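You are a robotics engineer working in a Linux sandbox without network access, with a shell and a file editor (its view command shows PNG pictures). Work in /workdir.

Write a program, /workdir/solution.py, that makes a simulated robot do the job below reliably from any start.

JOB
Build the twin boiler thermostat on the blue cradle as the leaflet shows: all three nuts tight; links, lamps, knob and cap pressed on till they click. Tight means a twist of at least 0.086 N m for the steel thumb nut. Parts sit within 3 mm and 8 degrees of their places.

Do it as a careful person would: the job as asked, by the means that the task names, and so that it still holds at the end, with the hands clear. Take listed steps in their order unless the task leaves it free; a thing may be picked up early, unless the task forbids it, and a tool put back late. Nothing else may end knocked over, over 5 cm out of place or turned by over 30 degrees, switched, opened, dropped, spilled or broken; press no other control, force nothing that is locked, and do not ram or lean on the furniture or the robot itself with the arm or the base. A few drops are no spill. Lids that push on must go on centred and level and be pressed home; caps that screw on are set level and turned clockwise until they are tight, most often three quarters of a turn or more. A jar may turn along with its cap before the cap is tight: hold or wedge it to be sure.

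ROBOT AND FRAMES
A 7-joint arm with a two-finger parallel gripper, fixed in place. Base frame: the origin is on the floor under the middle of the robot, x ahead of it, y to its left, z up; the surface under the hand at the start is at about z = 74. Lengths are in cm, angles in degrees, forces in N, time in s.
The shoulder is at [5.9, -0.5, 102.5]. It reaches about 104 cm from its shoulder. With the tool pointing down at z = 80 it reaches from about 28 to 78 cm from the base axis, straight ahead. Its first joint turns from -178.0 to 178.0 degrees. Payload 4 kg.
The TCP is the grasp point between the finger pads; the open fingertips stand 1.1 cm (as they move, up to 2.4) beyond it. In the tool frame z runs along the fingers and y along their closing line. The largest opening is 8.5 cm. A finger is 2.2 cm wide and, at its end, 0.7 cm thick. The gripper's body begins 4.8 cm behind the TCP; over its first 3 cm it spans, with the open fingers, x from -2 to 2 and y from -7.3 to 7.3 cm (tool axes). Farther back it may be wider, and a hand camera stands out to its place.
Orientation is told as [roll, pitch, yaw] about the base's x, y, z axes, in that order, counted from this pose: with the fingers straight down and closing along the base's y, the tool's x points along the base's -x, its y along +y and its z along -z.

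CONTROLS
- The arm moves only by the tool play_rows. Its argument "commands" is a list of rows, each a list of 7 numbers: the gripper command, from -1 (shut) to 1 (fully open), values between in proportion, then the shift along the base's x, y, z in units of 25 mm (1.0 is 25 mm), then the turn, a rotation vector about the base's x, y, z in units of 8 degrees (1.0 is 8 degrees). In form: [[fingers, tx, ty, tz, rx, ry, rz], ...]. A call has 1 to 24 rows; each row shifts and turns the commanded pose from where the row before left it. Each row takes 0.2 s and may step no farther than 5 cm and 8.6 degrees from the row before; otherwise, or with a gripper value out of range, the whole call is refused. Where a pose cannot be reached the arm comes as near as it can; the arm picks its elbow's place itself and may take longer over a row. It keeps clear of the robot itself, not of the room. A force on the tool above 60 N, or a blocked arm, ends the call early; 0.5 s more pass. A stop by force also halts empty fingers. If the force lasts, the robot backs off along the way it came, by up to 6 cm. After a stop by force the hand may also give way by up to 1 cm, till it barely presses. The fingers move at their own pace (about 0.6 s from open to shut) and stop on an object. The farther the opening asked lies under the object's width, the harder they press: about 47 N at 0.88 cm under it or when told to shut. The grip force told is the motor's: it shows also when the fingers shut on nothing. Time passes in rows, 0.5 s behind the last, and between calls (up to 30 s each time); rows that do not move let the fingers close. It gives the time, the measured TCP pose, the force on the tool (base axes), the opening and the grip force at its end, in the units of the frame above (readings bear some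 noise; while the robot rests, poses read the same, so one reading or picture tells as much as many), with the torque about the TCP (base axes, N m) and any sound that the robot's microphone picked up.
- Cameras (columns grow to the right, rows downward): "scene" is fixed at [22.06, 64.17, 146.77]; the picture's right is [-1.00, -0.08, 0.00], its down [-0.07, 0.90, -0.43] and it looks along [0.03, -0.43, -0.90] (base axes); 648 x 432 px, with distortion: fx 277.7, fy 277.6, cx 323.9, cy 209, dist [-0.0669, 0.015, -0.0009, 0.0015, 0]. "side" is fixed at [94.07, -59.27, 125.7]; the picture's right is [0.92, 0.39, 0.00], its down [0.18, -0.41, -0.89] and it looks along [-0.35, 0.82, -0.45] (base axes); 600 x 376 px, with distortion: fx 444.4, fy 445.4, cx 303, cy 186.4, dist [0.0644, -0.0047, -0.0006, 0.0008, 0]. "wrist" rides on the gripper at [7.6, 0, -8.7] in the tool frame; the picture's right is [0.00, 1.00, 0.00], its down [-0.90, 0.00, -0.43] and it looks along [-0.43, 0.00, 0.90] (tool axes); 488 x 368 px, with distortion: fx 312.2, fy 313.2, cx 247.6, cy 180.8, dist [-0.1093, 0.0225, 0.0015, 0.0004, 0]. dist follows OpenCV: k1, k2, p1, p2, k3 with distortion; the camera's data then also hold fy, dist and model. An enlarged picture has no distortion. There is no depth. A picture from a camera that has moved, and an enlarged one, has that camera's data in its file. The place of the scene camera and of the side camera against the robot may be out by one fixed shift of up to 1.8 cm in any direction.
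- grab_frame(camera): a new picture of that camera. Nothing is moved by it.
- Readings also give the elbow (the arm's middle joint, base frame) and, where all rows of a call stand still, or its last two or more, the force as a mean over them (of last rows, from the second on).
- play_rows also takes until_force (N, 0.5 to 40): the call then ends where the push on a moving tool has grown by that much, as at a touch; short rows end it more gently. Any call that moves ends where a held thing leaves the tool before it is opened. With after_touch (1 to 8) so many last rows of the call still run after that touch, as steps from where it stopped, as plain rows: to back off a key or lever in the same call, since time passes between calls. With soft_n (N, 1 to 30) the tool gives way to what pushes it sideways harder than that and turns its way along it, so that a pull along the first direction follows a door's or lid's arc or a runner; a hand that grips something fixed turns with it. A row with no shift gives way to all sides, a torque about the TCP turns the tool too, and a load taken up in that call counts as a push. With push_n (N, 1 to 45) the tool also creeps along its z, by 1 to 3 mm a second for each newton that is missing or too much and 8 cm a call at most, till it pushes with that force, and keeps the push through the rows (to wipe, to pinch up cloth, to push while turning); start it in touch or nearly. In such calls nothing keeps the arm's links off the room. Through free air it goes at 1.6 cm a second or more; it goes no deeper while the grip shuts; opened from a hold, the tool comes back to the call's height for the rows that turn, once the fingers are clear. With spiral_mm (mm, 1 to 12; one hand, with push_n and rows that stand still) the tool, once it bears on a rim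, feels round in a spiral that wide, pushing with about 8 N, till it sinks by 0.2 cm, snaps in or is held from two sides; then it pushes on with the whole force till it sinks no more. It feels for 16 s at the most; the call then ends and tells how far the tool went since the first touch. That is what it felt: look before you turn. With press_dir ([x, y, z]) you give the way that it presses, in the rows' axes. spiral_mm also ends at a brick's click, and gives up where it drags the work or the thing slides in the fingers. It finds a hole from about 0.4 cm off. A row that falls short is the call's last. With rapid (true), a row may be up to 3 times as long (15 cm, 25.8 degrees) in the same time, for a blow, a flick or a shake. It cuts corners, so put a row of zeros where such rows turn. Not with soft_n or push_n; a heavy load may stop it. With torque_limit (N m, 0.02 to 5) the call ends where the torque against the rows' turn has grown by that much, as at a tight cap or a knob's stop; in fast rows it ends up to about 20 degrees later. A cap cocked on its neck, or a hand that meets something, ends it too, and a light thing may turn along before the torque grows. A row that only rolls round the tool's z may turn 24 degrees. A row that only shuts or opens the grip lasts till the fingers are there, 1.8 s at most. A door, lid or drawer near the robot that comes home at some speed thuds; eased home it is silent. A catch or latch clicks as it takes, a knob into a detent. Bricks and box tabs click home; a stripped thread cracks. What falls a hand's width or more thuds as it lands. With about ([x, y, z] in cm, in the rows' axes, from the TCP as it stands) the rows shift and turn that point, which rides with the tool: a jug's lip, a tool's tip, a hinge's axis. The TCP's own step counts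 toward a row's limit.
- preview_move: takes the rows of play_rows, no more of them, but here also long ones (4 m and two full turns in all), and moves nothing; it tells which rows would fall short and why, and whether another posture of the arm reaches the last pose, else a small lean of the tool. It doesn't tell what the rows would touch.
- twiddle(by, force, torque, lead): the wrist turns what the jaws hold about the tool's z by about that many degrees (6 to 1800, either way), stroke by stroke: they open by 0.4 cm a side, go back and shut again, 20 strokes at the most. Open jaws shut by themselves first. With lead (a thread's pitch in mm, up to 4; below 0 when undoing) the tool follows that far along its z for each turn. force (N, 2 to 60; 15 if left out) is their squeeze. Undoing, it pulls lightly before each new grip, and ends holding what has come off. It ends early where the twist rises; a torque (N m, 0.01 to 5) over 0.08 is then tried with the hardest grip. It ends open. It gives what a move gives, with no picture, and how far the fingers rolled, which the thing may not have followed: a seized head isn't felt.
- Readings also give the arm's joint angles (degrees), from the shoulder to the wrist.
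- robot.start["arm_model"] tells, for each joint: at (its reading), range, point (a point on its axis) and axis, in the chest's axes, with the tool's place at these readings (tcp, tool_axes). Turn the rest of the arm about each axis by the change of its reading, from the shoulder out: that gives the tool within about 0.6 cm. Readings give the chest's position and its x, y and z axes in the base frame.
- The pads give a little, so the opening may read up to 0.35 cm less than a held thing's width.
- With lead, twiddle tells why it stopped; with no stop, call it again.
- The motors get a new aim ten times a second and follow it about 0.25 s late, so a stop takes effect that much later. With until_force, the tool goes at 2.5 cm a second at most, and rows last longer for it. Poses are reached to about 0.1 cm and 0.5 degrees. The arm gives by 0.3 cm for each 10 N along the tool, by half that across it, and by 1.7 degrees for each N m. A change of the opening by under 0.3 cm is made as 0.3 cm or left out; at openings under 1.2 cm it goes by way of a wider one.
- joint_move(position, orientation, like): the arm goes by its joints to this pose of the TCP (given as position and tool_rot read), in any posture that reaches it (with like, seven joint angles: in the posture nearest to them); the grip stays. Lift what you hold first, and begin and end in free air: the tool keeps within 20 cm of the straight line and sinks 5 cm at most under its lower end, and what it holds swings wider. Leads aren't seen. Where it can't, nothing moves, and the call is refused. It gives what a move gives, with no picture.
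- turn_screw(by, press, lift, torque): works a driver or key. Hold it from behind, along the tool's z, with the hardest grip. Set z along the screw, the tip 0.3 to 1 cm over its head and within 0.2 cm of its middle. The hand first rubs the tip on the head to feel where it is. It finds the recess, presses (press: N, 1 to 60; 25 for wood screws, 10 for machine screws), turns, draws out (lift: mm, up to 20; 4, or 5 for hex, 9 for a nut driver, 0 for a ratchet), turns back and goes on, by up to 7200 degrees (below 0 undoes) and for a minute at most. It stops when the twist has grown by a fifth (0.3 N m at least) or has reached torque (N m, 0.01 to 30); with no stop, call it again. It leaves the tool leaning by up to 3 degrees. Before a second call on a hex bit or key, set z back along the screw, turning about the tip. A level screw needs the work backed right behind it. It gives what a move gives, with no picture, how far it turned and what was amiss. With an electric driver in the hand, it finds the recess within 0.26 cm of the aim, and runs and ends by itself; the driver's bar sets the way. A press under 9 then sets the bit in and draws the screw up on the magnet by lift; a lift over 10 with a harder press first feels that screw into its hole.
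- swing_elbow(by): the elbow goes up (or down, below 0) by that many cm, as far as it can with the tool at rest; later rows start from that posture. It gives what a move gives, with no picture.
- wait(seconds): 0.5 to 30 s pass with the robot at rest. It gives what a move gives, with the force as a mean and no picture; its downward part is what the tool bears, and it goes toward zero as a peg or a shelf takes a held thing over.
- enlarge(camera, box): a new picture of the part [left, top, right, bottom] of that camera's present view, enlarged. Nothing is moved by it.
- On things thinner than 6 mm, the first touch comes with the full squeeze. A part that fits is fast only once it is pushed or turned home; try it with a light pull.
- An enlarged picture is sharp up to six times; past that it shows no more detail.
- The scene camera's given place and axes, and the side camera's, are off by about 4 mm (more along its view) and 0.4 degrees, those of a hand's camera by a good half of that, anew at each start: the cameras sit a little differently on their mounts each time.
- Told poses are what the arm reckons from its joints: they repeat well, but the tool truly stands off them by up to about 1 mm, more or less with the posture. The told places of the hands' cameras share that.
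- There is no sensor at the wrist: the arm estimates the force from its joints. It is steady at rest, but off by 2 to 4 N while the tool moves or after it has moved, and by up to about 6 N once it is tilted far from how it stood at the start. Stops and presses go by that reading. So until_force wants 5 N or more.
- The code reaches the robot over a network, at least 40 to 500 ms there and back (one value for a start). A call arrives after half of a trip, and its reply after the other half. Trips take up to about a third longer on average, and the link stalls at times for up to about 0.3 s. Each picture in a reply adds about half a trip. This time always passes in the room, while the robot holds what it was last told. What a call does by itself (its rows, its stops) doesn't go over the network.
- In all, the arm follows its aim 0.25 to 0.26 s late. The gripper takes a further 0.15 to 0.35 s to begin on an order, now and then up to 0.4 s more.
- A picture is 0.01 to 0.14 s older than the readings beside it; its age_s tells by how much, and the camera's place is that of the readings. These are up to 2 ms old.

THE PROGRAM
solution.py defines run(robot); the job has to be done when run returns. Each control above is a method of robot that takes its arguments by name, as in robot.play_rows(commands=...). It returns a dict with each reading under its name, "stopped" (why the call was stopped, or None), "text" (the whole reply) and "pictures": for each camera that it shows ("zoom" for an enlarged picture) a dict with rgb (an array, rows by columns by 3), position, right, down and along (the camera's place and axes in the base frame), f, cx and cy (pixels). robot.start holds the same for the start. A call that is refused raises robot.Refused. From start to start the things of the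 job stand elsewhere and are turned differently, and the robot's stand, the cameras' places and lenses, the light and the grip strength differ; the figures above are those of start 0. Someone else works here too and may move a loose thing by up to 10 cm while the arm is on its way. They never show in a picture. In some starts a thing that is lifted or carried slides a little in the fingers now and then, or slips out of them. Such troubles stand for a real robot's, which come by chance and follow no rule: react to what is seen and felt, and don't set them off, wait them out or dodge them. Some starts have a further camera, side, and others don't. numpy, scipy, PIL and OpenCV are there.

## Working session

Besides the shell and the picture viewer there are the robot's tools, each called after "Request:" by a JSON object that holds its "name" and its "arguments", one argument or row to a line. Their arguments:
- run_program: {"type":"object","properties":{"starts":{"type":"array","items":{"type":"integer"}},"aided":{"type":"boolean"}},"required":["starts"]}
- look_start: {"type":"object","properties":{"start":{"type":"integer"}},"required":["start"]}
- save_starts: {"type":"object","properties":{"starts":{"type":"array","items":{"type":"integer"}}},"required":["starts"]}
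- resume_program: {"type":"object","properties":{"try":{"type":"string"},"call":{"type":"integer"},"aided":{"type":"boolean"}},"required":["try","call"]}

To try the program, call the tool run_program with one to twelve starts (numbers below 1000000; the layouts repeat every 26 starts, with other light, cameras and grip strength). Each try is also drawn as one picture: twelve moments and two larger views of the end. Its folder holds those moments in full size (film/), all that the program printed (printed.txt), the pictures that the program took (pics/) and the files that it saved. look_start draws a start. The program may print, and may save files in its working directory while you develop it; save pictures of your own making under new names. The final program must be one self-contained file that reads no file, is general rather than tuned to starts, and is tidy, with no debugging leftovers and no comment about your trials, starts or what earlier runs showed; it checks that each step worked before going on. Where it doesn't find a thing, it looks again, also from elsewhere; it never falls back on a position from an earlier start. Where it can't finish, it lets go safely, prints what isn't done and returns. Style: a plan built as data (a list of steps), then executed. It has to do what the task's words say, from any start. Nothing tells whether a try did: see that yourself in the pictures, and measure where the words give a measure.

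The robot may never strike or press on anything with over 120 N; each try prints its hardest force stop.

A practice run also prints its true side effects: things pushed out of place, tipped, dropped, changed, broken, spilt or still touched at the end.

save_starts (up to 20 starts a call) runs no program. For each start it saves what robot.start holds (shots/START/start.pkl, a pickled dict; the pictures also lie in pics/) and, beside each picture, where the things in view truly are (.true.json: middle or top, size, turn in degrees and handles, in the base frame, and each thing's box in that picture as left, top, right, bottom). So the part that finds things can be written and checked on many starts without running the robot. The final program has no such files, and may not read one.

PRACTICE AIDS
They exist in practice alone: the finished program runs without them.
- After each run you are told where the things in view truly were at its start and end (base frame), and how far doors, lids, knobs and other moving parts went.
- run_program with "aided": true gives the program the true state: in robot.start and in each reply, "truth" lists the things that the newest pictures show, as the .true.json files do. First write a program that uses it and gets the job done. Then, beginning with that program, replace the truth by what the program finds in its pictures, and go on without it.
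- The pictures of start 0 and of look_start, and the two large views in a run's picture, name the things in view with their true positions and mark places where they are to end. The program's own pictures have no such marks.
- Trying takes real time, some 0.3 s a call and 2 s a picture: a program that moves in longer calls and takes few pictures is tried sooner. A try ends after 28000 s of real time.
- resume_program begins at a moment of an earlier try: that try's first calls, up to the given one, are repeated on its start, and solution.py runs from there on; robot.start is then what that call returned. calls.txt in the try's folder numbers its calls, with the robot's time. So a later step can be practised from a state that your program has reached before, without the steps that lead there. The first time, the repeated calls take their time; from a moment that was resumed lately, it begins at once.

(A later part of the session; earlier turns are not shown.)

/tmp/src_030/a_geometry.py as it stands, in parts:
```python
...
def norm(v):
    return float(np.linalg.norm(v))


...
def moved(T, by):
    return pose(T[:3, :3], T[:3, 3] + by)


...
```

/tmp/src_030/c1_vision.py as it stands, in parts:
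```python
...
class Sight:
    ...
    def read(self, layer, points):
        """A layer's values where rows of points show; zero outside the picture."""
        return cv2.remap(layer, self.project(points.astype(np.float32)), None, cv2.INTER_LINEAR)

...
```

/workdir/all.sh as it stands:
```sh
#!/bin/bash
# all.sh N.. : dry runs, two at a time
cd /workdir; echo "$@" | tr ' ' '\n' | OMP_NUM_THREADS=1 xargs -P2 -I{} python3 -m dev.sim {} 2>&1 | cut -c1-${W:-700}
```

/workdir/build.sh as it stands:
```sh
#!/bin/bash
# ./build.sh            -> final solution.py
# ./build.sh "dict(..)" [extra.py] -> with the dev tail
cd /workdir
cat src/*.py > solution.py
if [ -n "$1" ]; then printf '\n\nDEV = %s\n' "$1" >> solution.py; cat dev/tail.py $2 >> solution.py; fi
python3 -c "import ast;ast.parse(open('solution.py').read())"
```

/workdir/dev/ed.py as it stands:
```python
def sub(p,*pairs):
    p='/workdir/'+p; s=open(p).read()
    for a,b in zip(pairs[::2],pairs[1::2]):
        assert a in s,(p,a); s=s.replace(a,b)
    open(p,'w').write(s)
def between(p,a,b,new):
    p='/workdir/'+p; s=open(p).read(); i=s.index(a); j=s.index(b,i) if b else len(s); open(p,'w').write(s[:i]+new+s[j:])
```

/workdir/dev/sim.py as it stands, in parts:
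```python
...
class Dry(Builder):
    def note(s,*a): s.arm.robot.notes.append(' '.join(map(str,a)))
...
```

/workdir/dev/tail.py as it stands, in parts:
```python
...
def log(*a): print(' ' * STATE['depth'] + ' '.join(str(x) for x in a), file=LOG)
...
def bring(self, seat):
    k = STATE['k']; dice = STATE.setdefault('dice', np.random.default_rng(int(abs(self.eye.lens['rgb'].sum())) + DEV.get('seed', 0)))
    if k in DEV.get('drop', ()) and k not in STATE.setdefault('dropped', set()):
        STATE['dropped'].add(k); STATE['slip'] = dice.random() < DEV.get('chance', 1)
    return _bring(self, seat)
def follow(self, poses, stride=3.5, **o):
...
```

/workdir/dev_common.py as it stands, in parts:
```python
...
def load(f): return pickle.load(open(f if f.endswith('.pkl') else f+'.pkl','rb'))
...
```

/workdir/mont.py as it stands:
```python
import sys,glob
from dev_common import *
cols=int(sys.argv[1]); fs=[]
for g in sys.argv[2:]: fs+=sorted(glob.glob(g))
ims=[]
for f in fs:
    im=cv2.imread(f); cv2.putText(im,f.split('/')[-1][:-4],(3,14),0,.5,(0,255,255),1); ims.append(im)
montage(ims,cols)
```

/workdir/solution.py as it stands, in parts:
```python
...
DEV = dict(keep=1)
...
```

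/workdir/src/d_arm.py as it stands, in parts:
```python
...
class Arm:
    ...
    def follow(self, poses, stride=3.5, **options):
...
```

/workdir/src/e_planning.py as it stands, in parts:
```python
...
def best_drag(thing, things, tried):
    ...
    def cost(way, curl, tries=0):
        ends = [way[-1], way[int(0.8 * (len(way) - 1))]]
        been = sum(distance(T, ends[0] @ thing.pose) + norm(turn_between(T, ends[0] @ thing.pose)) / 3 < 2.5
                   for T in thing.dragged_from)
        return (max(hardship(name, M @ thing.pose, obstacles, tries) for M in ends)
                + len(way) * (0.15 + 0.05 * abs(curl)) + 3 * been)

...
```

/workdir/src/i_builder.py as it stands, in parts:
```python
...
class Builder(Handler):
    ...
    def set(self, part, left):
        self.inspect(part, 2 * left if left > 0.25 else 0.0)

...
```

```bash
cd /workdir && cat > /tmp/e3.py <<'E'
exec(open('/workdir/dev/ed.py').read())
sub('src/e_planning.py','way[int(0.8 * (len(way) - 1))]','way[int(0.75 * (len(way) - 1))]')
sub('dev/tail.py','''    if k in DEV.get('drop', ()) and k not in STATE.setdefault('dropped', set()):
        STATE['dropped'].add(k); STATE['slip'] = dice.random() < DEV.get('chance', 1)
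''','''    if k in DEV.get('drop', ()) and STATE.setdefault('dropped', []).count(k) < DEV.get('times', 1):
        STATE['dropped'].append(k); STATE['slip'] = dice.random() < DEV.get('chance', 1)
''')
E
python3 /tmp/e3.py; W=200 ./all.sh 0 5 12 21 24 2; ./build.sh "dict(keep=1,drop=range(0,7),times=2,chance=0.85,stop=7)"
```

```text
Traceback (most recent call last):
  File "/workdir/dev/sim.py", line 55, in <module>
    r,b=setup(n); t=time.time(); out=play(r,b,range(int(OPT.get('to',20))))
                                     ~~~~^^^^^^^^^^^^^^^^^^^^^^^^^^^^^^^^^^
  File "/workdir/dev/sim.py", line 47, in play
    try: b.do(step,attempt); ok=True; break
         ~~~~^^^^^^^^^^^^^^
  File "/workdir/src/i_builder.py", line 125, in do
    getattr(self, step.finish)(part, max(z, 0.3) if begun else self.put(step, self.carry(part, seat)))
                                                                              ~~~~~~~~~~^^^^^^^^^^^^
  File "/workdir/src/h_handling.py", line 218, in carry
    self.take(thing, seat)
    ~~~~~~~~~^^^^^^^^^^^^^
  File "/workdir/dev/sim.py", line 34, in take
    s.arm.robot.quiet=False; Builder.take(s,t,seat); s.note('%s(w%.1f t%.0f)'%('take' if t.name==s.part else 'MOVE '+t.name,s.hold.width,angle(s.arm.tool[:3,2],-Z)))
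                             ~~~~~~~~~~~~^^^^^^^^^^
  File "/workdir/src/h_handling.py", line 81, in take
    arm, (grip, width) = self.arm, self.line_up(thing, seat)
                                   ~~~~~~~~~~~~^^^^^^^^^^^^^
  File "/workdir/dev/sim.py", line 25, in line_up
    def line_up(s,t,seat): g,w=Builder.line_up(s,t,seat); s.arm.robot.stop=w; return g,w
                               ~~~~~~~~~~~~~~~^^^^^^^^^^
  File "/workdir/src/h_handling.py", line 66, in line_up
    self.make_room(thing, seat)
    ~~~~~~~~~~~~~~^^^^^^^^^^^^^
  File "/workdir/src/h_handling.py", line 36, in make_room
    self.drag(thing)
    ~~~~~~~~~^^^^^^^
  File "/workdir/dev/sim.py", line 37, in drag
    Builder.drag(s,t); s.arm.robot.quiet=False; s.note('DRAG',t.name,at.round(),(t.middle-at).round(),'r%.0f t%.0f %.0fs'%(turn_between(P,t.pose)[2],angle(s.arm.tool[:3,2],-Z),time.time()-t0))
    ~~~~~~~~~~~~^^^^^
  File "/workdir/src/h_handling.py", line 57, in drag
    thing.pose = moved(motion @ thing.pose, (thing.pose - motion @ thing.pose)[2, 3] * Z)
                       ~~~~~~~^~~~~~~~~~~~
ValueError: matmul: Input operand 1 has a mismatch in its core dimension 0, with gufunc signature (n?,k),(k,m?)->(n?,m?) (size 4 is different from 2)
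Traceback (most recent call last):
  File "/workdir/dev/sim.py", line 55, in <module>
    r,b=setup(n); t=time.time(); out=play(r,b,range(int(OPT.get('to',20))))
                                     ~~~~^^^^^^^^^^^^^^^^^^^^^^^^^^^^^^^^^^
  File "/workdir/dev/sim.py", line 47, in play
    try: b.do(step,attempt); ok=True; break
         ~~~~^^^^^^^^^^^^^^
  File "/workdir/src/i_builder.py", line 125, in do
    getattr(self, step.finish)(part, max(z, 0.3) if begun else self.put(step, self.carry(part, seat)))
                                                                              ~~~~~~~~~~^^^^^^^^^^^^
  File "/workdir/src/h_handling.py", line 218, in carry
    self.take(thing, seat)
    ~~~~~~~~~^^^^^^^^^^^^^
  File "/workdir/dev/sim.py", line 34, in take
    s.arm.robot.quiet=False; Builder.take(s,t,seat); s.note('%s(w%.1f t%.0f)'%('take' if t.name==s.part else 'MOVE '+t.name,s.hold.width,angle(s.arm.tool[:3,2],-Z)))
                             ~~~~~~~~~~~~^^^^^^^^^^
  File "/workdir/src/h_handling.py", line 81, in take
    arm, (grip, width) = self.arm, self.line_up(thing, seat)
                                   ~~~~~~~~~~~~^^^^^^^^^^^^^
  File "/workdir/dev/sim.py", line 25, in line_up
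    def line_up(s,t,seat): g,w=Builder.line_up(s,t,seat); s.arm.robot.stop=w; return g,w
                               ~~~~~~~~~~~~~~~^^^^^^^^^^
  File "/workdir/src/h_handling.py", line 66, in line_up
    self.make_room(thing, seat)
    ~~~~~~~~~~~~~~^^^^^^^^^^^^^
  File "/workdir/src/h_handling.py", line 36, in make_room
    self.drag(thing)
    ~~~~~~~~~^^^^^^^
  File "/workdir/dev/sim.py", line 37, in drag
    Builder.drag(s,t); s.arm.robot.quiet=False; s.note('DRAG',t.name,at.round(),(t.middle-at).round(),'r%.0f t%.0f %.0fs'%(turn_between(P,t.pose)[2],angle(s.arm.tool[:3,2],-Z),time.time()-t0))
    ~~~~~~~~~~~~^^^^^
  File "/workdir/src/h_handling.py", line 57, in drag
    thing.pose = moved(motion @ thing.pose, (thing.pose - motion @ thing.pose)[2, 3] * Z)
                       ~~~~~~~^~~~~~~~~~~~
ValueError: matmul: Input operand 1 has a mismatch in its core dimension 0, with gufunc signature (n?,k),(k,m?)->(n?,m?) (size 4 is different from 2)
Traceback (most recent call last):
  File "/workdir/dev/sim.py", line 55, in <module>
    r,b=setup(n); t=time.time(); out=play(r,b,range(int(OPT.get('to',20))))
                                     ~~~~^^^^^^^^^^^^^^^^^^^^^^^^^^^^^^^^^^
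  File "/workdir/dev/sim.py", line 47, in play
    try: b.do(step,attempt); ok=True; break
         ~~~~^^^^^^^^^^^^^^
  File "/workdir/src/i_builder.py", line 125, in do
    getattr(self, step.finish)(part, max(z, 0.3) if begun else self.put(step, self.carry(part, seat)))
                                                                              ~~~~~~~~~~^^^^^^^^^^^^
  File "/workdir/src/h_handling.py", line 218, in carry
    self.take(thing, seat)
    ~~~~~~~~~^^^^^^^^^^^^^
  File "/workdir/dev/sim.py", line 34, in take
    s.arm.robot.quiet=False; Builder.take(s,t,seat); s.note('%s(w%.1f t%.0f)'%('take' if t.name==s.part else 'MOVE '+t.name,s.hold.width,angle(s.arm.tool[:3,2],-Z)))
                             ~~~~~~~~~~~~^^^^^^^^^^
  File "/workdir/src/h_handling.py", line 81, in take
    arm, (grip, width) = self.arm, self.line_up(thing, seat)
                                   ~~~~~~~~~~~~^^^^^^^^^^^^^
  File "/workdir/dev/sim.py", line 25, in line_up
    def line_up(s,t,seat): g,w=Builder.line_up(s,t,seat); s.arm.robot.stop=w; return g,w
                               ~~~~~~~~~~~~~~~^^^^^^^^^^
  File "/workdir/src/h_handling.py", line 66, in line_up
    self.make_room(thing, seat)
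    ~~~~~~~~~~~~~~^^^^^^^^^^^^^
  File "/workdir/src/h_handling.py", line 36, in make_room
    self.drag(thing)
    ~~~~~~~~~^^^^^^^
  File "/workdir/dev/sim.py", line 37, in drag
    Builder.drag(s,t); s.arm.robot.quiet=False; s.note('DRAG',t.name,at.round(),(t.middle-at).round(),'r%.0f t%.0f %.0fs'%(turn_between(P,t.pose)[2],angle(s.arm.tool[:3,2],-Z),time.time()-t0))
    ~~~~~~~~~~~~^^^^^
  File "/workdir/src/h_handling.py", line 57, in drag
    thing.pose = moved(motion @ thing.pose, (thing.pose - motion @ thing.pose)[2, 3] * Z)
                       ~~~~~~~^~~~~~~~~~~~
ValueError: matmul: Input operand 1 has a mismatch in its core dimension 0, with gufunc signature (n?,k),(k,m?)->(n?,m?) (size 4 is different from 2)
Traceback (most recent call last):
  File "/workdir/dev/sim.py", line 55, in <module>
    r,b=setup(n); t=time.time(); out=play(r,b,range(int(OPT.get('to',20))))
                                     ~~~~^^^^^^^^^^^^^^^^^^^^^^^^^^^^^^^^^^
  File "/workdir/dev/sim.py", line 47, in play
    try: b.do(step,attempt); ok=True; break
         ~~~~^^^^^^^^^^^^^^
  File "/workdir/src/i_builder.py", line 125, in do
    getattr(self, step.finish)(part, max(z, 0.3) if begun else self.put(step, self.carry(part, seat)))
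                                                                              ~~~~~~~~~~^^^^^^^^^^^^
  File "/workdir/src/h_handling.py", line 218, in carry
    self.take(thing, seat)
    ~~~~~~~~~^^^^^^^^^^^^^
  File "/workdir/dev/sim.py", line 34, in take
    s.arm.robot.quiet=False; Builder.take(s,t,seat); s.note('%s(w%.1f t%.0f)'%('take' if t.name==s.part else 'MOVE '+t.name,s.hold.width,angle(s.arm.tool[:3,2],-Z)))
                             ~~~~~~~~~~~~^^^^^^^^^^
  File "/workdir/src/h_handling.py", line 81, in take
    arm, (grip, width) = self.arm, self.line_up(thing, seat)
                                   ~~~~~~~~~~~~^^^^^^^^^^^^^
  File "/workdir/dev/sim.py", line 25, in line_up
    def line_up(s,t,seat): g,w=Builder.line_up(s,t,seat); s.arm.robot.stop=w; return g,w
                               ~~~~~~~~~~~~~~~^^^^^^^^^^
  File "/workdir/src/h_handling.py", line 66, in line_up
    self.make_room(thing, seat)
    ~~~~~~~~~~~~~~^^^^^^^^^^^^^
  File "/workdir/src/h_handling.py", line 36, in make_room
    self.drag(thing)
    ~~~~~~~~~^^^^^^^
  File "/workdir/dev/sim.py", line 37, in drag
    Builder.drag(s,t); s.arm.robot.quiet=False; s.note('DRAG',t.name,at.round(),(t.middle-at).round(),'r%.0f t%.0f %.0fs'%(turn_between(P,t.pose)[2],angle(s.arm.tool[:3,2],-Z),time.time()-t0))
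    ~~~~~~~~~~~~^^^^^
  File "/workdir/src/h_handling.py", line 57, in drag
    thing.pose = moved(motion @ thing.pose, (thing.pose - motion @ thing.pose)[2, 3] * Z)
                       ~~~~~~~^~~~~~~~~~~~
ValueError: matmul: Input operand 1 has a mismatch in its core dimension 0, with gufunc signature (n?,k),(k,m?)->(n?,m?) (size 4 is different from 2)
Traceback (most recent call last):
  File "/workdir/dev/sim.py", line 55, in <module>
    r,b=setup(n); t=time.time(); out=play(r,b,range(int(OPT.get('to',20))))
                                     ~~~~^^^^^^^^^^^^^^^^^^^^^^^^^^^^^^^^^^
  File "/workdir/dev/sim.py", line 47, in play
    try: b.do(step,attempt); ok=True; break
         ~~~~^^^^^^^^^^^^^^
  File "/workdir/src/i_builder.py", line 125, in do
    getattr(self, step.finish)(part, max(z, 0.3) if begun else self.put(step, self.carry(part, seat)))
                                                                              ~~~~~~~~~~^^^^^^^^^^^^
  File "/workdir/src/h_handling.py", line 218, in carry
    self.take(thing, seat)
    ~~~~~~~~~^^^^^^^^^^^^^
  File "/workdir/dev/sim.py", line 34, in take
    s.arm.robot.quiet=False; Builder.take(s,t,seat); s.note('%s(w%.1f t%.0f)'%('take' if t.name==s.part else 'MOVE '+t.name,s.hold.width,angle(s.arm.tool[:3,2],-Z)))
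                             ~~~~~~~~~~~~^^^^^^^^^^
  File "/workdir/src/h_handling.py", line 81, in take
    arm, (grip, width) = self.arm, self.line_up(thing, seat)
                                   ~~~~~~~~~~~~^^^^^^^^^^^^^
  File "/workdir/dev/sim.py", line 25, in line_up
    def line_up(s,t,seat): g,w=Builder.line_up(s,t,seat); s.arm.robot.stop=w; return g,w
                               ~~~~~~~~~~~~~~~^^^^^^^^^^
  File "/workdir/src/h_handling.py", line 66, in line_up
    self.make_room(thing, seat)
    ~~~~~~~~~~~~~~^^^^^^^^^^^^^
  File "/workdir/src/h_handling.py", line 36, in make_room
    self.drag(thing)
    ~~~~~~~~~^^^^^^^
  File "/workdir/dev/sim.py", line 37, in drag
    Builder.drag(s,t); s.arm.robot.quiet=False; s.note('DRAG',t.name,at.round(),(t.middle-at).round(),'r%.0f t%.0f %.0fs'%(turn_between(P,t.pose)[2],angle(s.arm.tool[:3,2],-Z),time.time()-t0))
    ~~~~~~~~~~~~^^^^^
  File "/workdir/src/h_handling.py", line 57, in drag
    thing.pose = moved(motion @ thing.pose, (thing.pose - motion @ thing.pose)[2, 3] * Z)
                       ~~~~~~~^~~~~~~~~~~~
ValueError: matmul: Input operand 1 has a mismatch in its core dimension 0, with gufunc signature (n?,k),(k,m?)->(n?,m?) (size 4 is different from 2)
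== 2 45s control thermostat: take(w0.6 t33) take(w4.2 t0)
```

Request:
{"name": "run_program", "arguments": {
  "starts": [24,12,15,6]
}}

```text
start 24: the program ran to its end; ended at 1198 s after 564 calls; force stops 0; side effects: none; picture: runs/032_start24/film.png
truly, at the start (base frame, cm): back plate middle [29.7, 51.3, 77.7], turned 143.0 degrees; brass immersion sleeve middle [15.0, 70.4, 77.0], turned -70.0 degrees; brass immersion sleeve middle [17.4, 53.8, 77.0], turned 42.0 degrees; control thermostat middle [49.3, 49.0, 76.5], turned 59.0 degrees; safety limiter middle [56.3, 53.5, 75.7], turned 96.0 degrees; clamp bar middle [39.2, 38.2, 74.4], turned -152.0 degrees; terminal block middle [60.6, 30.8, 75.7], turned -48.0 degrees; cable gland middle [67.7, 22.8, 75.4], turned -48.0 degrees; terminal block middle [63.9, 27.1, 75.7], turned -48.0 degrees; cable gland middle [71.4, 18.7, 75.4], turned -48.0 degrees; housing hood middle [72.5, 45.3, 76.8], turned 142.0 degrees; link plug middle [55.8, 26.5, 75.1], turned -48.0 degrees; link plug middle [59.1, 22.8, 75.1], turned -48.0 degrees; steel thumb nut middle [53.3, 22.2, 74.9], turned -48.0 degrees; steel thumb nut middle [56.9, 18.1, 74.9], turned -48.0 degrees; steel thumb nut middle [60.6, 14.0, 74.9], turned -48.0 degrees
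truly, at the end (base frame, cm): back plate middle [52.3, 45.2, 83.9], turned 135.0 degrees; brass immersion sleeve middle [54.4, 43.2, 79.0], turned 75.0 degrees; brass immersion sleeve middle [50.3, 47.4, 79.0], turned -105.0 degrees; control thermostat middle [87.5, 26.6, 75.7], turned 73.0 degrees; safety limiter middle [56.3, 53.5, 75.7], turned 96.0 degrees; clamp bar middle [39.1, 38.3, 74.4], turned -151.0 degrees; terminal block middle [47.0, 50.6, 82.5], turned 135.0 degrees; cable gland middle [45.3, 52.3, 82.2], turned 135.0 degrees; terminal block middle [57.6, 39.9, 82.5], turned 135.0 degrees; cable gland middle [59.4, 38.3, 82.2], turned -45.0 degrees; housing hood middle [72.5, 45.3, 76.8], turned 142.0 degrees; link plug middle [55.8, 26.5, 75.1], turned -48.0 degrees; link plug middle [59.1, 22.8, 75.1], turned -48.0 degrees; steel thumb nut middle [53.3, 22.2, 74.9], turned -48.0 degrees; steel thumb nut middle [56.9, 18.1, 74.9], turned -48.0 degrees; steel thumb nut middle [60.6, 14.0, 74.9], turned -48.0 degrees
DROP back plate
back plate: the control slipped out of the fingers
DROP left sleeve
left sleeve: the sleeve slipped out of the fingers
DROP left sleeve
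left sleeve: the sleeve slipped out of the fingers
DROP right sleeve
right sleeve: the sleeve slipped out of the fingers
DROP right sleeve
right sleeve: the sleeve slipped out of the fingers
right sleeve: the sleeve slipped out of the fingers
DROP left gland
left gland: the gland slipped out of the fingers
left gland: the gland is not where it was
left gland: the gland is not where it was
DROP left gland
left gland: the gland slipped out of the fingers
DROP right gland
right gland: the gland slipped out of the fingers
DROP right gland
right gland: the gland slipped out of the fingers
DROP left terminal block
left terminal block: the terminal slipped out of the fingers
DROP left terminal block
left terminal block: the terminal slipped out of the fingers
real 1133 s, calls 564

start 12: the program ran to its end; ended at 1022 s after 488 calls; force stops 0; side effects: none; picture: runs/032_start12/film.png
truly, at the start (base frame, cm): back plate middle [20.4, 56.6, 77.7], turned -47.0 degrees; brass immersion sleeve middle [59.1, 50.6, 77.0], turned -20.0 degrees; brass immersion sleeve middle [49.2, 44.9, 77.0], turned 143.0 degrees; control thermostat middle [38.2, 30.2, 75.7], turned 6.0 degrees; safety limiter middle [64.1, 40.0, 76.1], turned 68.0 degrees; clamp bar middle [37.1, 44.5, 74.4], turned 70.0 degrees; terminal block middle [69.8, 13.7, 75.7], turned -47.0 degrees; cable gland middle [77.1, 5.9, 75.4], turned -47.0 degrees; terminal block middle [73.2, 10.0, 75.7], turned -47.0 degrees; cable gland middle [80.8, 1.8, 75.4], turned -47.0 degrees; housing hood middle [97.3, 27.1, 76.8], turned -57.0 degrees; link plug middle [65.0, 9.3, 75.1], turned -47.0 degrees; link plug middle [68.4, 5.6, 75.1], turned -47.0 degrees; steel thumb nut middle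 [62.6, 5.0, 74.9], turned -47.0 degrees; steel thumb nut middle [66.3, 1.0, 74.9], turned -47.0 degrees; steel thumb nut middle [70.1, -3.1, 74.9], turned -47.0 degrees
truly, at the end (base frame, cm): back plate middle [59.4, 31.1, 83.9], turned 135.0 degrees; brass immersion sleeve middle [57.4, 33.2, 79.0], turned 75.0 degrees; brass immersion sleeve middle [61.5, 29.1, 79.0], turned -166.0 degrees; control thermostat middle [32.0, 32.0, 75.7], turned -36.0 degrees; safety limiter middle [60.6, 41.8, 76.1], turned 31.0 degrees; clamp bar middle [37.1, 44.5, 74.4], turned 70.0 degrees; terminal block middle [54.1, 36.5, 82.5], turned 135.0 degrees; cable gland middle [52.5, 38.1, 82.2], turned 135.0 degrees; terminal block middle [64.7, 25.7, 82.5], turned 135.0 degrees; cable gland middle [66.3, 24.1, 82.2], turned -45.0 degrees; housing hood middle [97.3, 27.1, 76.8], turned -57.0 degrees; link plug middle [65.0, 9.3, 75.1], turned -47.0 degrees; link plug middle [68.4, 5.6, 75.1], turned -47.0 degrees; steel thumb nut middle [62.6, 5.0, 74.9], turned -47.0 degrees; steel thumb nut middle [66.3, 1.0, 74.9], turned -47.0 degrees; steel thumb nut middle [70.1, -3.1, 74.9], turned -47.0 degrees
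DROP back plate
back plate: the plate slipped out of the fingers
DROP back plate
back plate: the plate slipped out of the fingers
DROP left sleeve
left sleeve: the sleeve slipped out of the fingers
DROP left sleeve
left sleeve: the sleeve slipped out of the fingers
DROP right sleeve
right sleeve: the sleeve slipped out of the fingers
DROP right gland
right gland: the gland slipped out of the fingers
DROP right gland
right gland: the gland slipped out of the fingers
right gland: the fingers did not close on the gland as they should
DROP left terminal block
left terminal block: the terminal slipped out of the fingers
DROP left terminal block
left terminal block: the terminal slipped out of the fingers
DROP right terminal block
right terminal block: the terminal slipped out of the fingers
DROP right terminal block
right terminal block: the terminal slipped out of the fingers
real 998 s, calls 488

start 15: the program ran to its end; ended at 1688 s after 849 calls; force stops 0; side effects: none; picture: runs/032_start15/film.png
truly, at the start (base frame, cm): back plate middle [14.2, 49.8, 77.7], turned 124.0 degrees; brass immersion sleeve middle [45.8, 50.7, 77.0], turned -111.0 degrees; brass immersion sleeve middle [29.3, 76.7, 75.1], turned -65.0 degrees; control thermostat middle [26.4, 47.5, 76.1], turned 41.0 degrees; safety limiter middle [27.1, 63.5, 75.7], turned -67.0 degrees; clamp bar middle [27.5, 53.1, 74.4], turned -35.0 degrees; terminal block middle [59.5, 20.1, 75.7], turned -46.0 degrees; cable gland middle [66.9, 12.3, 75.4], turned -46.0 degrees; terminal block middle [62.9, 16.5, 75.7], turned -46.0 degrees; cable gland middle [70.7, 8.4, 75.4], turned -46.0 degrees; housing hood middle [60.8, 35.4, 76.8], turned -56.0 degrees; link plug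 middle [54.8, 15.6, 75.1], turned -46.0 degrees; link plug middle [58.2, 11.9, 75.1], turned -46.0 degrees; steel thumb nut middle [52.4, 11.2, 74.9], turned -46.0 degrees; steel thumb nut middle [56.2, 7.2, 74.9], turned -46.0 degrees; steel thumb nut middle [60.1, 3.3, 74.9], turned -46.0 degrees
truly, at the end (base frame, cm): back plate middle [45.2, 38.2, 83.9], turned 135.0 degrees; brass immersion sleeve middle [47.3, 36.2, 79.0], turned 136.0 degrees; brass immersion sleeve middle [43.0, 40.2, 79.0], turned 75.0 degrees; control thermostat middle [26.4, 47.5, 76.1], turned 41.0 degrees; safety limiter middle [27.1, 63.5, 75.7], turned -67.0 degrees; clamp bar middle [27.5, 53.1, 74.4], turned -34.0 degrees; terminal block middle [50.5, 32.9, 82.5], turned 135.0 degrees; cable gland middle [38.3, 45.2, 82.2], turned 135.0 degrees; terminal block middle [39.9, 43.5, 82.5], turned -45.0 degrees; cable gland middle [52.3, 31.2, 82.2], turned -45.0 degrees; housing hood middle [60.8, 35.4, 76.8], turned -56.0 degrees; link plug middle [54.8, 15.6, 75.1], turned -46.0 degrees; link plug middle [58.2, 11.9, 75.1], turned -46.0 degrees; steel thumb nut middle [52.4, 11.2, 74.9], turned -46.0 degrees; steel thumb nut middle [56.2, 7.2, 74.9], turned -46.0 degrees; steel thumb nut middle [60.1, 3.3, 74.9], turned -46.0 degrees
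DROP back plate
back plate: the plate slipped out of the fingers
DROP back plate
back plate: the plate slipped out of the fingers
DROP left sleeve
left sleeve: the sleeve slipped out of the fingers
DROP left sleeve
left sleeve: the sleeve slipped out of the fingers
left sleeve: the arm did not arrive (out of reach)
DROP right sleeve
right sleeve: the sleeve slipped out of the fingers
DROP right sleeve
right sleeve: the sleeve slipped out of the fingers
DROP left gland
left gland: the gland slipped out of the fingers
DROP left gland
left gland: the gland slipped out of the fingers
DROP right gland
right gland: the gland slipped out of the fingers
DROP right gland
right gland: the gland slipped out of the fingers
DROP left terminal block
left terminal block: the terminal slipped out of the fingers
DROP left terminal block
left terminal block: the terminal slipped out of the fingers
right terminal block: the terminal is not where it was
DROP right terminal block
right terminal block: the terminal slipped out of the fingers
DROP right terminal block
right terminal block: the terminal slipped out of the fingers
real 1597 s, calls 849

start 6: the program ran to its end; ended at 918 s after 496 calls; force stops 0; side effects: none; picture: runs/032_start6/film.png
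truly, at the start (base frame, cm): back plate middle [24.0, 37.5, 77.7], turned 154.0 degrees; brass immersion sleeve middle [37.7, 22.7, 77.0], turned 114.0 degrees; brass immersion sleeve middle [16.7, 53.7, 77.0], turned -160.0 degrees; control thermostat middle [59.5, 33.4, 75.7], turned -88.0 degrees; safety limiter middle [28.5, 21.6, 76.1], turned 8.0 degrees; clamp bar middle [37.0, 63.9, 74.4], turned -103.0 degrees; terminal block middle [65.1, 4.8, 75.7], turned -51.0 degrees; cable gland middle [71.9, -3.5, 75.4], turned -51.0 degrees; terminal block middle [68.3, 0.9, 75.7], turned -51.0 degrees; cable gland middle [75.4, -7.7, 75.4], turned -51.0 degrees; housing hood middle [85.7, 10.3, 76.8], turned -154.0 degrees; link plug middle [60.1, 0.7, 75.1], turned -51.0 degrees; link plug middle [63.3, -3.2, 75.1], turned -51.0 degrees; steel thumb nut middle [57.4, -3.4, 74.9], turned -51.0 degrees; steel thumb nut middle [60.9, -7.7, 74.9], turned -51.0 degrees; steel thumb nut middle [64.4, -12.0, 74.9], turned -51.0 degrees
truly, at the end (base frame, cm): back plate middle [52.4, 24.0, 83.9], turned 135.0 degrees; brass immersion sleeve middle [50.4, 26.1, 79.0], turned 135.0 degrees; brass immersion sleeve middle [54.4, 22.0, 79.0], turned -105.0 degrees; control thermostat middle [59.5, 33.4, 75.7], turned -88.0 degrees; safety limiter middle [28.4, 21.2, 76.1], turned 24.0 degrees; clamp bar middle [37.0, 63.9, 74.4], turned -103.0 degrees; terminal block middle [47.1, 29.3, 82.5], turned -45.0 degrees; cable gland middle [45.5, 31.0, 82.2], turned 135.0 degrees; terminal block middle [57.7, 18.7, 82.5], turned 135.0 degrees; cable gland middle [59.4, 17.0, 82.2], turned -45.0 degrees; housing hood middle [85.7, 10.3, 76.8], turned -154.0 degrees;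 link plug middle [60.1, 0.7, 75.1], turned -51.0 degrees; link plug middle [63.3, -3.2, 75.1], turned -51.0 degrees; steel thumb nut middle [57.4, -3.4, 74.9], turned -51.0 degrees; steel thumb nut middle [60.9, -7.7, 74.9], turned -51.0 degrees; steel thumb nut middle [64.4, -12.0, 74.9], turned -51.0 degrees
DROP back plate
back plate: the plate slipped out of the fingers
DROP left sleeve
left sleeve: the sleeve slipped out of the fingers
DROP left sleeve
left sleeve: the sleeve slipped out of the fingers
DROP right sleeve
right sleeve: the sleeve slipped out of the fingers
DROP left gland
left gland: the gland slipped out of the fingers
DROP left gland
left gland: the gland slipped out of the fingers
DROP right gland
right gland: the gland slipped out of the fingers
DROP left terminal block
left terminal block: the terminal slipped out of the fingers
DROP right terminal block
right terminal block: the terminal slipped out of the fingers
real 881 s, calls 496
```

```bash
cd /workdir && grep -n "drag" dev/sim.py | cut -c1-260; sed -i 's#2>&1 | cut#2>\&1 | grep -v "^  " | cut#' all.sh; for r in 24 15; do grep -n -B7 "! examine\|! take the arm\|! bring the arm" runs/032_start$r/log.txt | grep -v "> carry\|> take" | cut -c1-250; done
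```

```text
35:    def drag(s,t):
36:        at=t.middle; P=t.pose; t0=time.time(); s.arm.drag=lambda by:(setattr(s.arm.robot,'quiet',True),s.arm.follow([M@moved(s.arm.aim,-1.2*Z) for M in by]))
37:        Builder.drag(s,t); s.arm.robot.quiet=False; s.note('DRAG',t.name,at.round(),(t.middle-at).round(),'r%.0f t%.0f %.0fs'%(turn_between(P,t.pose)[2],angle(s.arm.tool[:3,2],-Z),time.time()-t0))
457-#292 play 2 {'push_n': 8, 'press_dir': [0, 0, -1]} t662 [69.37, 55.09, 78.44] e [ 0.01 -0.02  0.01] F [-0.6, -0.9, 5.5] w 0.0 46.6 j3 -14 
458-#293 play 22 {'push_n': 8, 'press_dir': [0, 0, -1]} t667 [61.38, 61.95, 76.49] e [-0.43  0.19  1.96] F [4.6, -3.7, 8.9] w 0.0 46.4 j3 -11 
459-#294 play 1  t668 [60.89, 61.97, 78.56] e [ 0.49 -0.02  0.93] F [3.0, -4.5, 0.1] w 0.0 47.1 j3 -12 
460-> examine gland (655s)
461-#295 play 6  t670 [58.29, 58.18, 88.96] e [-0.05 -0.02 -0.22] F [1.5, -0.3, 1.7] w 0.0 47.0 j3 -22 
462-#296 play 2  t672 [58.27, 58.19, 88.92] e [ 0.01 -0.01 -0.02] F [1.5, -0.2, 1.2] w 8.53 0.1 j3 -22 
463-find gland (True,) []
464:! examine the gland is not where it was
--
509-#322 play 2 {'push_n': 8, 'press_dir': [0, 0, -1]} t720 [69.13, 55.28, 78.48] e [0.01 0.02 0.01] F [0.8, -1.0, 6.0] w 0.0 46.5 j3 -14 
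510-#323 play 16 {'push_n': 8, 'press_dir': [0, 0, -1]} t724 [62.68, 59.13, 76.49] e [-0.47  0.17  2.  ] F [4.9, -3.0, 8.2] w 0.0 46.8 j3 -10 
511-#324 play 1  t725 [62.2, 59.18, 78.64] e [ 0.48 -0.05  0.85] F [1.4, -1.2, 0.1] w 0.0 46.7 j3 -11 
512-> examine gland (708s)
513-#325 play 6  t727 [59.45, 55.56, 88.92] e [-0.03 -0.01 -0.17] F [2.9, -0.7, 0.7] w 0.0 47.2 j3 -22 
514-#326 play 2  t729 [59.45, 55.55, 88.89] e [-0.01  0.01 -0.03] F [-0.4, -0.8, -1.2] w 8.53 0.1 j3 -22 
515-find gland (True,) []
516:! examine the gland is not where it was
231-#172 play 2  t341 [5.94, 59.99, 77.74] e [ 0.   -0.01 -0.01] F [1.4, 1.5, 0.6] w 1.87 0.0 j3 -28 
232-#173 play 4  t343 [3.59, 59.93, 78.39] e [-2.47  0.08  0.69] F [-0.7, 1.1, 0.0] w 1.87 0.2 j3 -40 out of reach, approached as far as the arm can: row 3 (row 3: the arm would meet the robot's body; short by 1.2 cm and 0.0 degrees)
234-#174 play 24  t345 [3.61, 59.95, 86.63] e [4.39 0.05 0.19] F [1.3, 0.8, 0.6] w 2.66 0.0 j3 -33 out of reach, approached as far as the arm can: row 4 (row 4: the arm would meet the robot's body; short by 2.7 cm and 0.0 degrees)
235-#175 play 19  t350 [2.37, 63.61, 86.45] e [ 5.63 -3.61  0.37] F [0.2, -2.6, -1.0] w 2.66 0.1 j3 -54 
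236-#176 play 5  t352 [2.35, 63.6, 102.01] e [ 0.07 -0.02 -0.01] F [-0.4, -3.0, -3.0] w 2.66 0.0 j3 -72 
237-#177 join 0 {'position': [46.23615498530172, 40.254864449509235, 106.84176984521386], 'orientation': [0.0, 25.45050397122695, -135.0], 'like': [np.float64(45.01737910772933), 30, 0, 90, np.float64(-0.009694006740048496), np.float64(50.39058519987
238:! take the arm did not arrive (out of reach)
--
896-> examine terminal (1393s)
897-#724 play 24  t1463 [14.08, 63.63, 88.94] e [-16.77   4.09   1.01] F [0.3, -0.1, -0.1] w 4.28 0.1 j3 -48 
898-#725 play 12  t1466 [-2.75, 67.67, 89.94] e [0.06 0.05 0.01] F [0.5, -0.5, -0.9] w 4.28 0.1 j3 -53 
899-#726 play 2  t1468 [-2.73, 67.67, 89.96] e [ 0.02  0.03 -0.01] F [0.4, -0.4, -0.9] w 8.53 0.1 j3 -53 
900-find terminal (True,) [0.33, 0.32, 0.29] [-4.02 73.16 75.51] [ 0.05 -0.66 -0.75]
901:! examine the terminal is not where it was
```

```bash
cd /workdir && python3 - <<'E'
exec(open('/workdir/dev/ed.py').read())
sub('dev/sim.py',"s.arm.drag=lambda by:(setattr(s.arm.robot,'quiet',True),s.arm.follow([M@moved(s.arm.aim,-1.2*Z) for M in by]))","s.arm.drag=lambda by:(setattr(s.arm.robot,'quiet',True),s.arm.follow([M@moved(s.arm.aim,-1.2*Z) for M in by]),s.arm.follow([moved(s.arm.aim,3*Z)]),by[-1])[-1]; s.arm.shove=lambda tool,M:(s.note('PUSH'),M)[-1]")
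E
W=330 ./all.sh 0 5 12 21 24 17; sed -n 436,458p runs/032_start24/log.txt | grep -v "play [0-9]*  t" | cut -c1-130; sed -n 884,895p runs/032_start15/log.txt | cut -c1-130; r=runs/032_start24; f=$(sed -n 436,458p $r/log.txt | grep -o "^ *f[0-9]*" | tr -d ' '); python3 mont.py 3 $(for x in $(echo $f | awk '{print $1, $2, $NF}'); do echo $r/$x.jpg; done)
```

```text
== 0 99s back plate: MOVE sleeve(w1.7 t0) take(w5.8 t0) | left terminal block: take(w1.4 t0) take(w3.6 t0) | control thermostat: take(w4.2 t0) take(w4.2 t60) [32s] | hood: DRAG hood [96. 17. 77.] [-14.  -5.   0.] r22 t40 5s take(w5.8 t15)
== 5 149s left sleeve: DRAG sleeve [35. 70. 75.] [4. 3. 0.] r0 t20 13s take(w1.2 t18) take(w1.2 t27) take(w1.7 t0) [41s] | control thermostat: take(w3.4 t16) take(w0.6 t63) | safety limiter: take(w4.2 t45) take(w4.2 t45) | clamp bar: PUSH DRAG bar [33. 82. 74.] [  6. -10.   0.] r0 t30 2s PUSH DRAG bar [38. 72. 74.] [10. -4.  0.]
== 12 60s safety limiter: take(w1.0 t32) take(w4.2 t0) | hood: DRAG hood [97. 27. 77.] [-14.  -5.   0.] r45 t50 10s take(w5.8 t15)
== 21 35s hood: DRAG hood [96. 17. 77.] [  3. -19.   0.] r-57 t50 2s take(w5.8 t45)
== 24 53s back plate: MOVE control(w0.6 t33) take(w5.8 t0) | safety limiter: take(w4.2 t4) take(w4.2 t45) | hood: DRAG hood [73. 45. 77.] [  3. -15.   0.] r0 t20 4s take(w5.8 t15)
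== 17 68s back plate: MOVE control(w3.4 t14) take(w5.8 t0) | safety limiter: take(w1.0 t33) take(w4.2 t0) | clamp bar: PUSH DRAG bar [36. 71. 74.] [-3. -8.  0.] r0 t20 17s take(w2.0 t0) | hood: DRAG hood [81. 28. 77.] [-8.  0.  0.] r0 t20 5s take(w5.8 t15)
#280 play 11 {'until_force': 7} t639 [69.38, 55.18, 78.47] e [-0.06 -0.09 -0.75] F [-0.3, -2.0, 5.8] w 0.0 46.4 j3 -14 
> examine gland (631s)
find gland (True,) [0.62, 0.44, 0.41] [69.51 55.08 74.91] [ 0. -0.  1.]
f085 gland q0.70 s0.62 v1.00 [ 0.01 -0.02  0.04 -1.6  -1.09 -0.12]
f086 gland q0.70 s0.62 v1.00 [ 0.01 -0.02  0.04 -1.6  -1.09 -0.12]
f087 gland q0.69 s0.61 v1.00 [-0.14 -0.1  -0.05 -1.84 -0.98 -0.02]
f088 gland q0.69 s0.61 v1.00 [-0.14 -0.1  -0.05 -1.84 -0.98 -0.02]
> make_room gland (638s)
> drag gland (638s)
f089 gland q0.69 s0.75 v0.42 [ 0.01 -0.07 -0.03 -0.31  0.21  0.01]
f090 gland q0.68 s0.73 v0.42 [-0.    0.01 -0.   -0.    0.    0.17]
#291 play 11 {'until_force': 7} t660 [69.38, 55.07, 78.45] e [-0.05 -0.06 -0.75] F [0.9, -0.7, 1.8] w 0.0 46.2 j3 -15 stopped in r
#292 play 2 {'push_n': 8, 'press_dir': [0, 0, -1]} t662 [69.37, 55.09, 78.44] e [ 0.01 -0.02  0.01] F [-0.6, -0.9, 5.5] w 0.0 46.6
#293 play 22 {'push_n': 8, 'press_dir': [0, 0, -1]} t667 [61.38, 61.95, 76.49] e [-0.43  0.19  1.96] F [4.6, -3.7, 8.9] w 0.0 46.4
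#719 play 2  t1450 [39.8, 43.59, 84.99] e [-0.03  0.03  0.01] F [-0.9, 1.9, -0.7] w 3.6 41.4 j3 -29 
> put left terminal block (1384s)
#720 play 10 {'until_force': 7} t1452 [39.82, 43.64, 84.12] e [-0.04 -0.03 -0.62] F [-1.4, 1.1, -0.7] w 3.6 41.4 j3 -29 stopped in
= lower 0.02
#721 play 2  t1454 [39.82, 43.64, 84.12] e [0. 0. 0.] F [-1.3, 1.2, -0.8] w 4.28 0.1 j3 -29 
#722 play 4  t1456 [39.8, 43.62, 89.16] e [ 0.03  0.01 -0.04] F [-2.0, 0.5, 0.1] w 4.28 0.2 j3 -30 
= put 0.02
f167 terminal q0.87 s0.92 v0.74 [ 0.02  0.1   0.01 -0.11  0.09  0.08]
STATE 6 call 723
> do right terminal block (1391s)
> carry terminal (1393s)
> take terminal (1393s)
```

View /workdir/v.png

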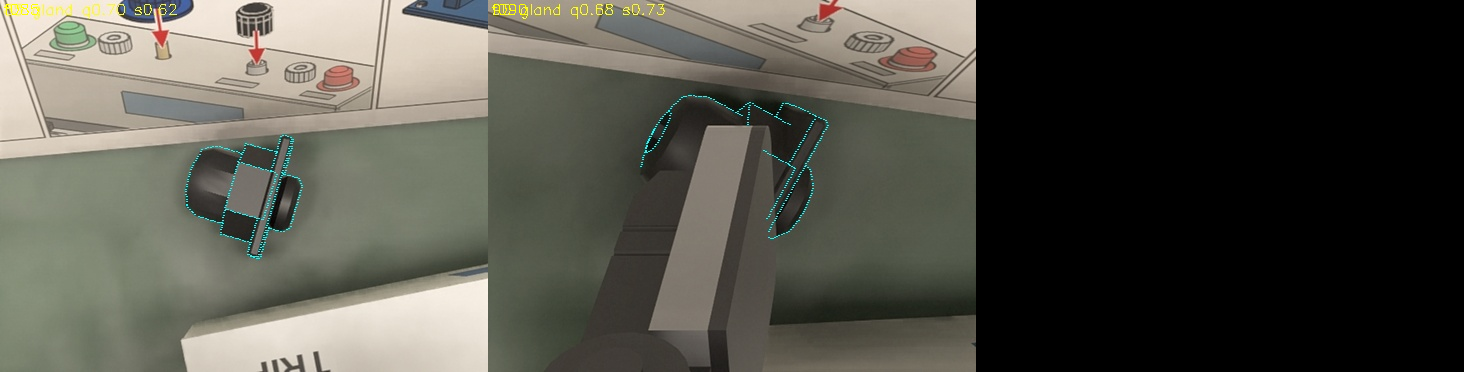

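```bash
cd /workdir && python3 - <<'E'
import pickle, numpy as np, glob, re
np.set_printoptions(precision=2, suppress=True)
for f in sorted(glob.glob('runs/0[23]*/log.txt')):
    L = open(f).read().split('\n')
    for i, l in enumerate(L):
        if '> drag' in l:
            seg = L[i + 1:i + 14]; pic = next((re.search(r'f\d+', s).group() for s in seg if re.match(r' *f\d+', s)), None)
            push = [re.search(r' t\d+ (\[[^]]*\])', s).group(1) for s in seg if 'push_n' in s]
            try: T = pickle.load(open(f.replace('log.txt', pic + '.pkl'), 'rb'))['tool']
            except Exception: continue
            if len(push) > 1: a, b = np.array(eval(push[0])), np.array(eval(push[-1])); d = (b - a) / np.linalg.norm((b - a)[:2]); print(f[5:16], l.split()[2], 'up in tool', T[2, :3], 'dir in tool', (d * [1, 1, 0]) @ T[:3, :3], 'dz %.1f' % (b - a)[2])
E
```

```text
025_start0/ hood up in tool [ 0.64  0.   -0.77] dir in tool [-0.76  0.15 -0.64] dz -0.1
025_start21 hood up in tool [ 0.77  0.   -0.64] dir in tool [-0.22  0.94 -0.27] dz -0.0
025_start21 hood up in tool [ 0.64  0.   -0.77] dir in tool [-0.75 -0.2  -0.63] dz 0.0
025_start5/ sleeve up in tool [ 0.34  0.   -0.94] dir in tool [0.86 0.41 0.31] dz -0.1
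025_start5/ bar up in tool [ 0.5   0.   -0.87] dir in tool [-0.78  0.43 -0.45] dz 0.0
025_start5/ bar up in tool [ 0.49 -0.   -0.87] dir in tool [0.39 0.9  0.22] dz -0.0
026_start15 sleeve up in tool [ 0.35 -0.35 -0.87] dir in tool [ 0.48  0.86 -0.16] dz -0.1
026_start15 sleeve up in tool [ 0.35  0.   -0.94] dir in tool [-0.07  1.   -0.02] dz -1.7
027_start0/ hood up in tool [ 0.64  0.   -0.77] dir in tool [-0.76  0.14 -0.63] dz -0.0
027_start12 hood up in tool [ 0.76  0.01 -0.64] dir in tool [-0.64 -0.04 -0.76] dz 0.0
027_start14 sleeve up in tool [-0.01  0.   -1.  ] dir in tool [-0.89 -0.46  0.  ] dz -0.0
027_start8/ hood up in tool [ 0.34  0.   -0.94] dir in tool [-0.37 -0.92 -0.14] dz -0.0
029_start14 sleeve up in tool [-0.    0.01 -1.  ] dir in tool [-0.89 -0.45 -0.  ] dz -0.0
029_start26 hood up in tool [ 0.65  0.   -0.76] dir in tool [-0.75  0.15 -0.64] dz -0.0
029_start8/ hood up in tool [ 0.34  0.   -0.94] dir in tool [-0.38 -0.92 -0.14] dz -0.0
030_start24 limiter up in tool [ 0.17  0.   -0.99] dir in tool [ 0.77 -0.63  0.13] dz -0.0
030_start24 limiter up in tool [ 0.18  0.   -0.98] dir in tool [ 0.34 -0.94  0.06] dz 0.0
030_start27 link up in tool [ 0.18  0.   -0.98] dir in tool [-0.78 -0.61 -0.14] dz 0.0
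030_start28 gland up in tool [-0.  0. -1.] dir in tool [-0.86 -0.51 -0.  ] dz -1.5
030_start29 nut up in tool [-0.12  0.12 -0.99] dir in tool [0.18 0.98 0.1 ] dz -1.0
030_start29 nut up in tool [-0.12  0.13 -0.98] dir in tool [0.17 0.98 0.1 ] dz -1.0
030_start29 nut up in tool [-0.12  0.13 -0.98] dir in tool [0.18 0.98 0.1 ] dz -1.0
030_start29 nut up in tool [-0.12  0.13 -0.98] dir in tool [0.17 0.98 0.1 ] dz -1.0
030_start29 nut up in tool [-0.12  0.13 -0.98] dir in tool [0.17 0.98 0.11] dz -1.0
030_start29 nut up in tool [-0.12  0.13 -0.98] dir in tool [0.18 0.98 0.1 ] dz -1.0
030_start29 nut up in tool [-0.12  0.13 -0.98] dir in tool [0.17 0.98 0.11] dz -1.0
031_start3/ nut up in tool [-0.  0. -1.] dir in tool [ 0.72  0.69 -0.  ] dz -0.0
031_start3/ gland up in tool [-0.  0. -1.] dir in tool [ 1.   -0.01 -0.  ] dz -0.0
031_start3/ link up in tool [-0. -0. -1.] dir in tool [ 1.   -0.06 -0.  ] dz 0.0
031_start3/ cap up in tool [-0.01  0.   -1.  ] dir in tool [ 0.97  0.25 -0.  ] dz 0.0
031_start3/ terminal up in tool [-0. -0. -1.] dir in tool [-0.85  0.53  0.  ] dz 0.0
031_start3/ sleeve up in tool [-0.  0. -1.] dir in tool [0.97 0.25 0.  ] dz -0.2
032_start12 plate up in tool [ 0.17 -0.   -0.98] dir in tool [-0.9  -0.41 -0.16] dz -0.2
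032_start15 sleeve up in tool [ 0.35 -0.36 -0.87] dir in tool [ 0.61  0.79 -0.08] dz -0.1
032_start24 gland up in tool [ 0.36  0.35 -0.86] dir in tool [ 0.24 -0.93 -0.28] dz -2.0
032_start24 gland up in tool [ 0.35  0.35 -0.87] dir in tool [ 0.08 -0.94 -0.35] dz -2.0
032_start24 gland up in tool [ 0.36  0.35 -0.87] dir in tool [-0.41 -0.78 -0.48] dz -0.0
```

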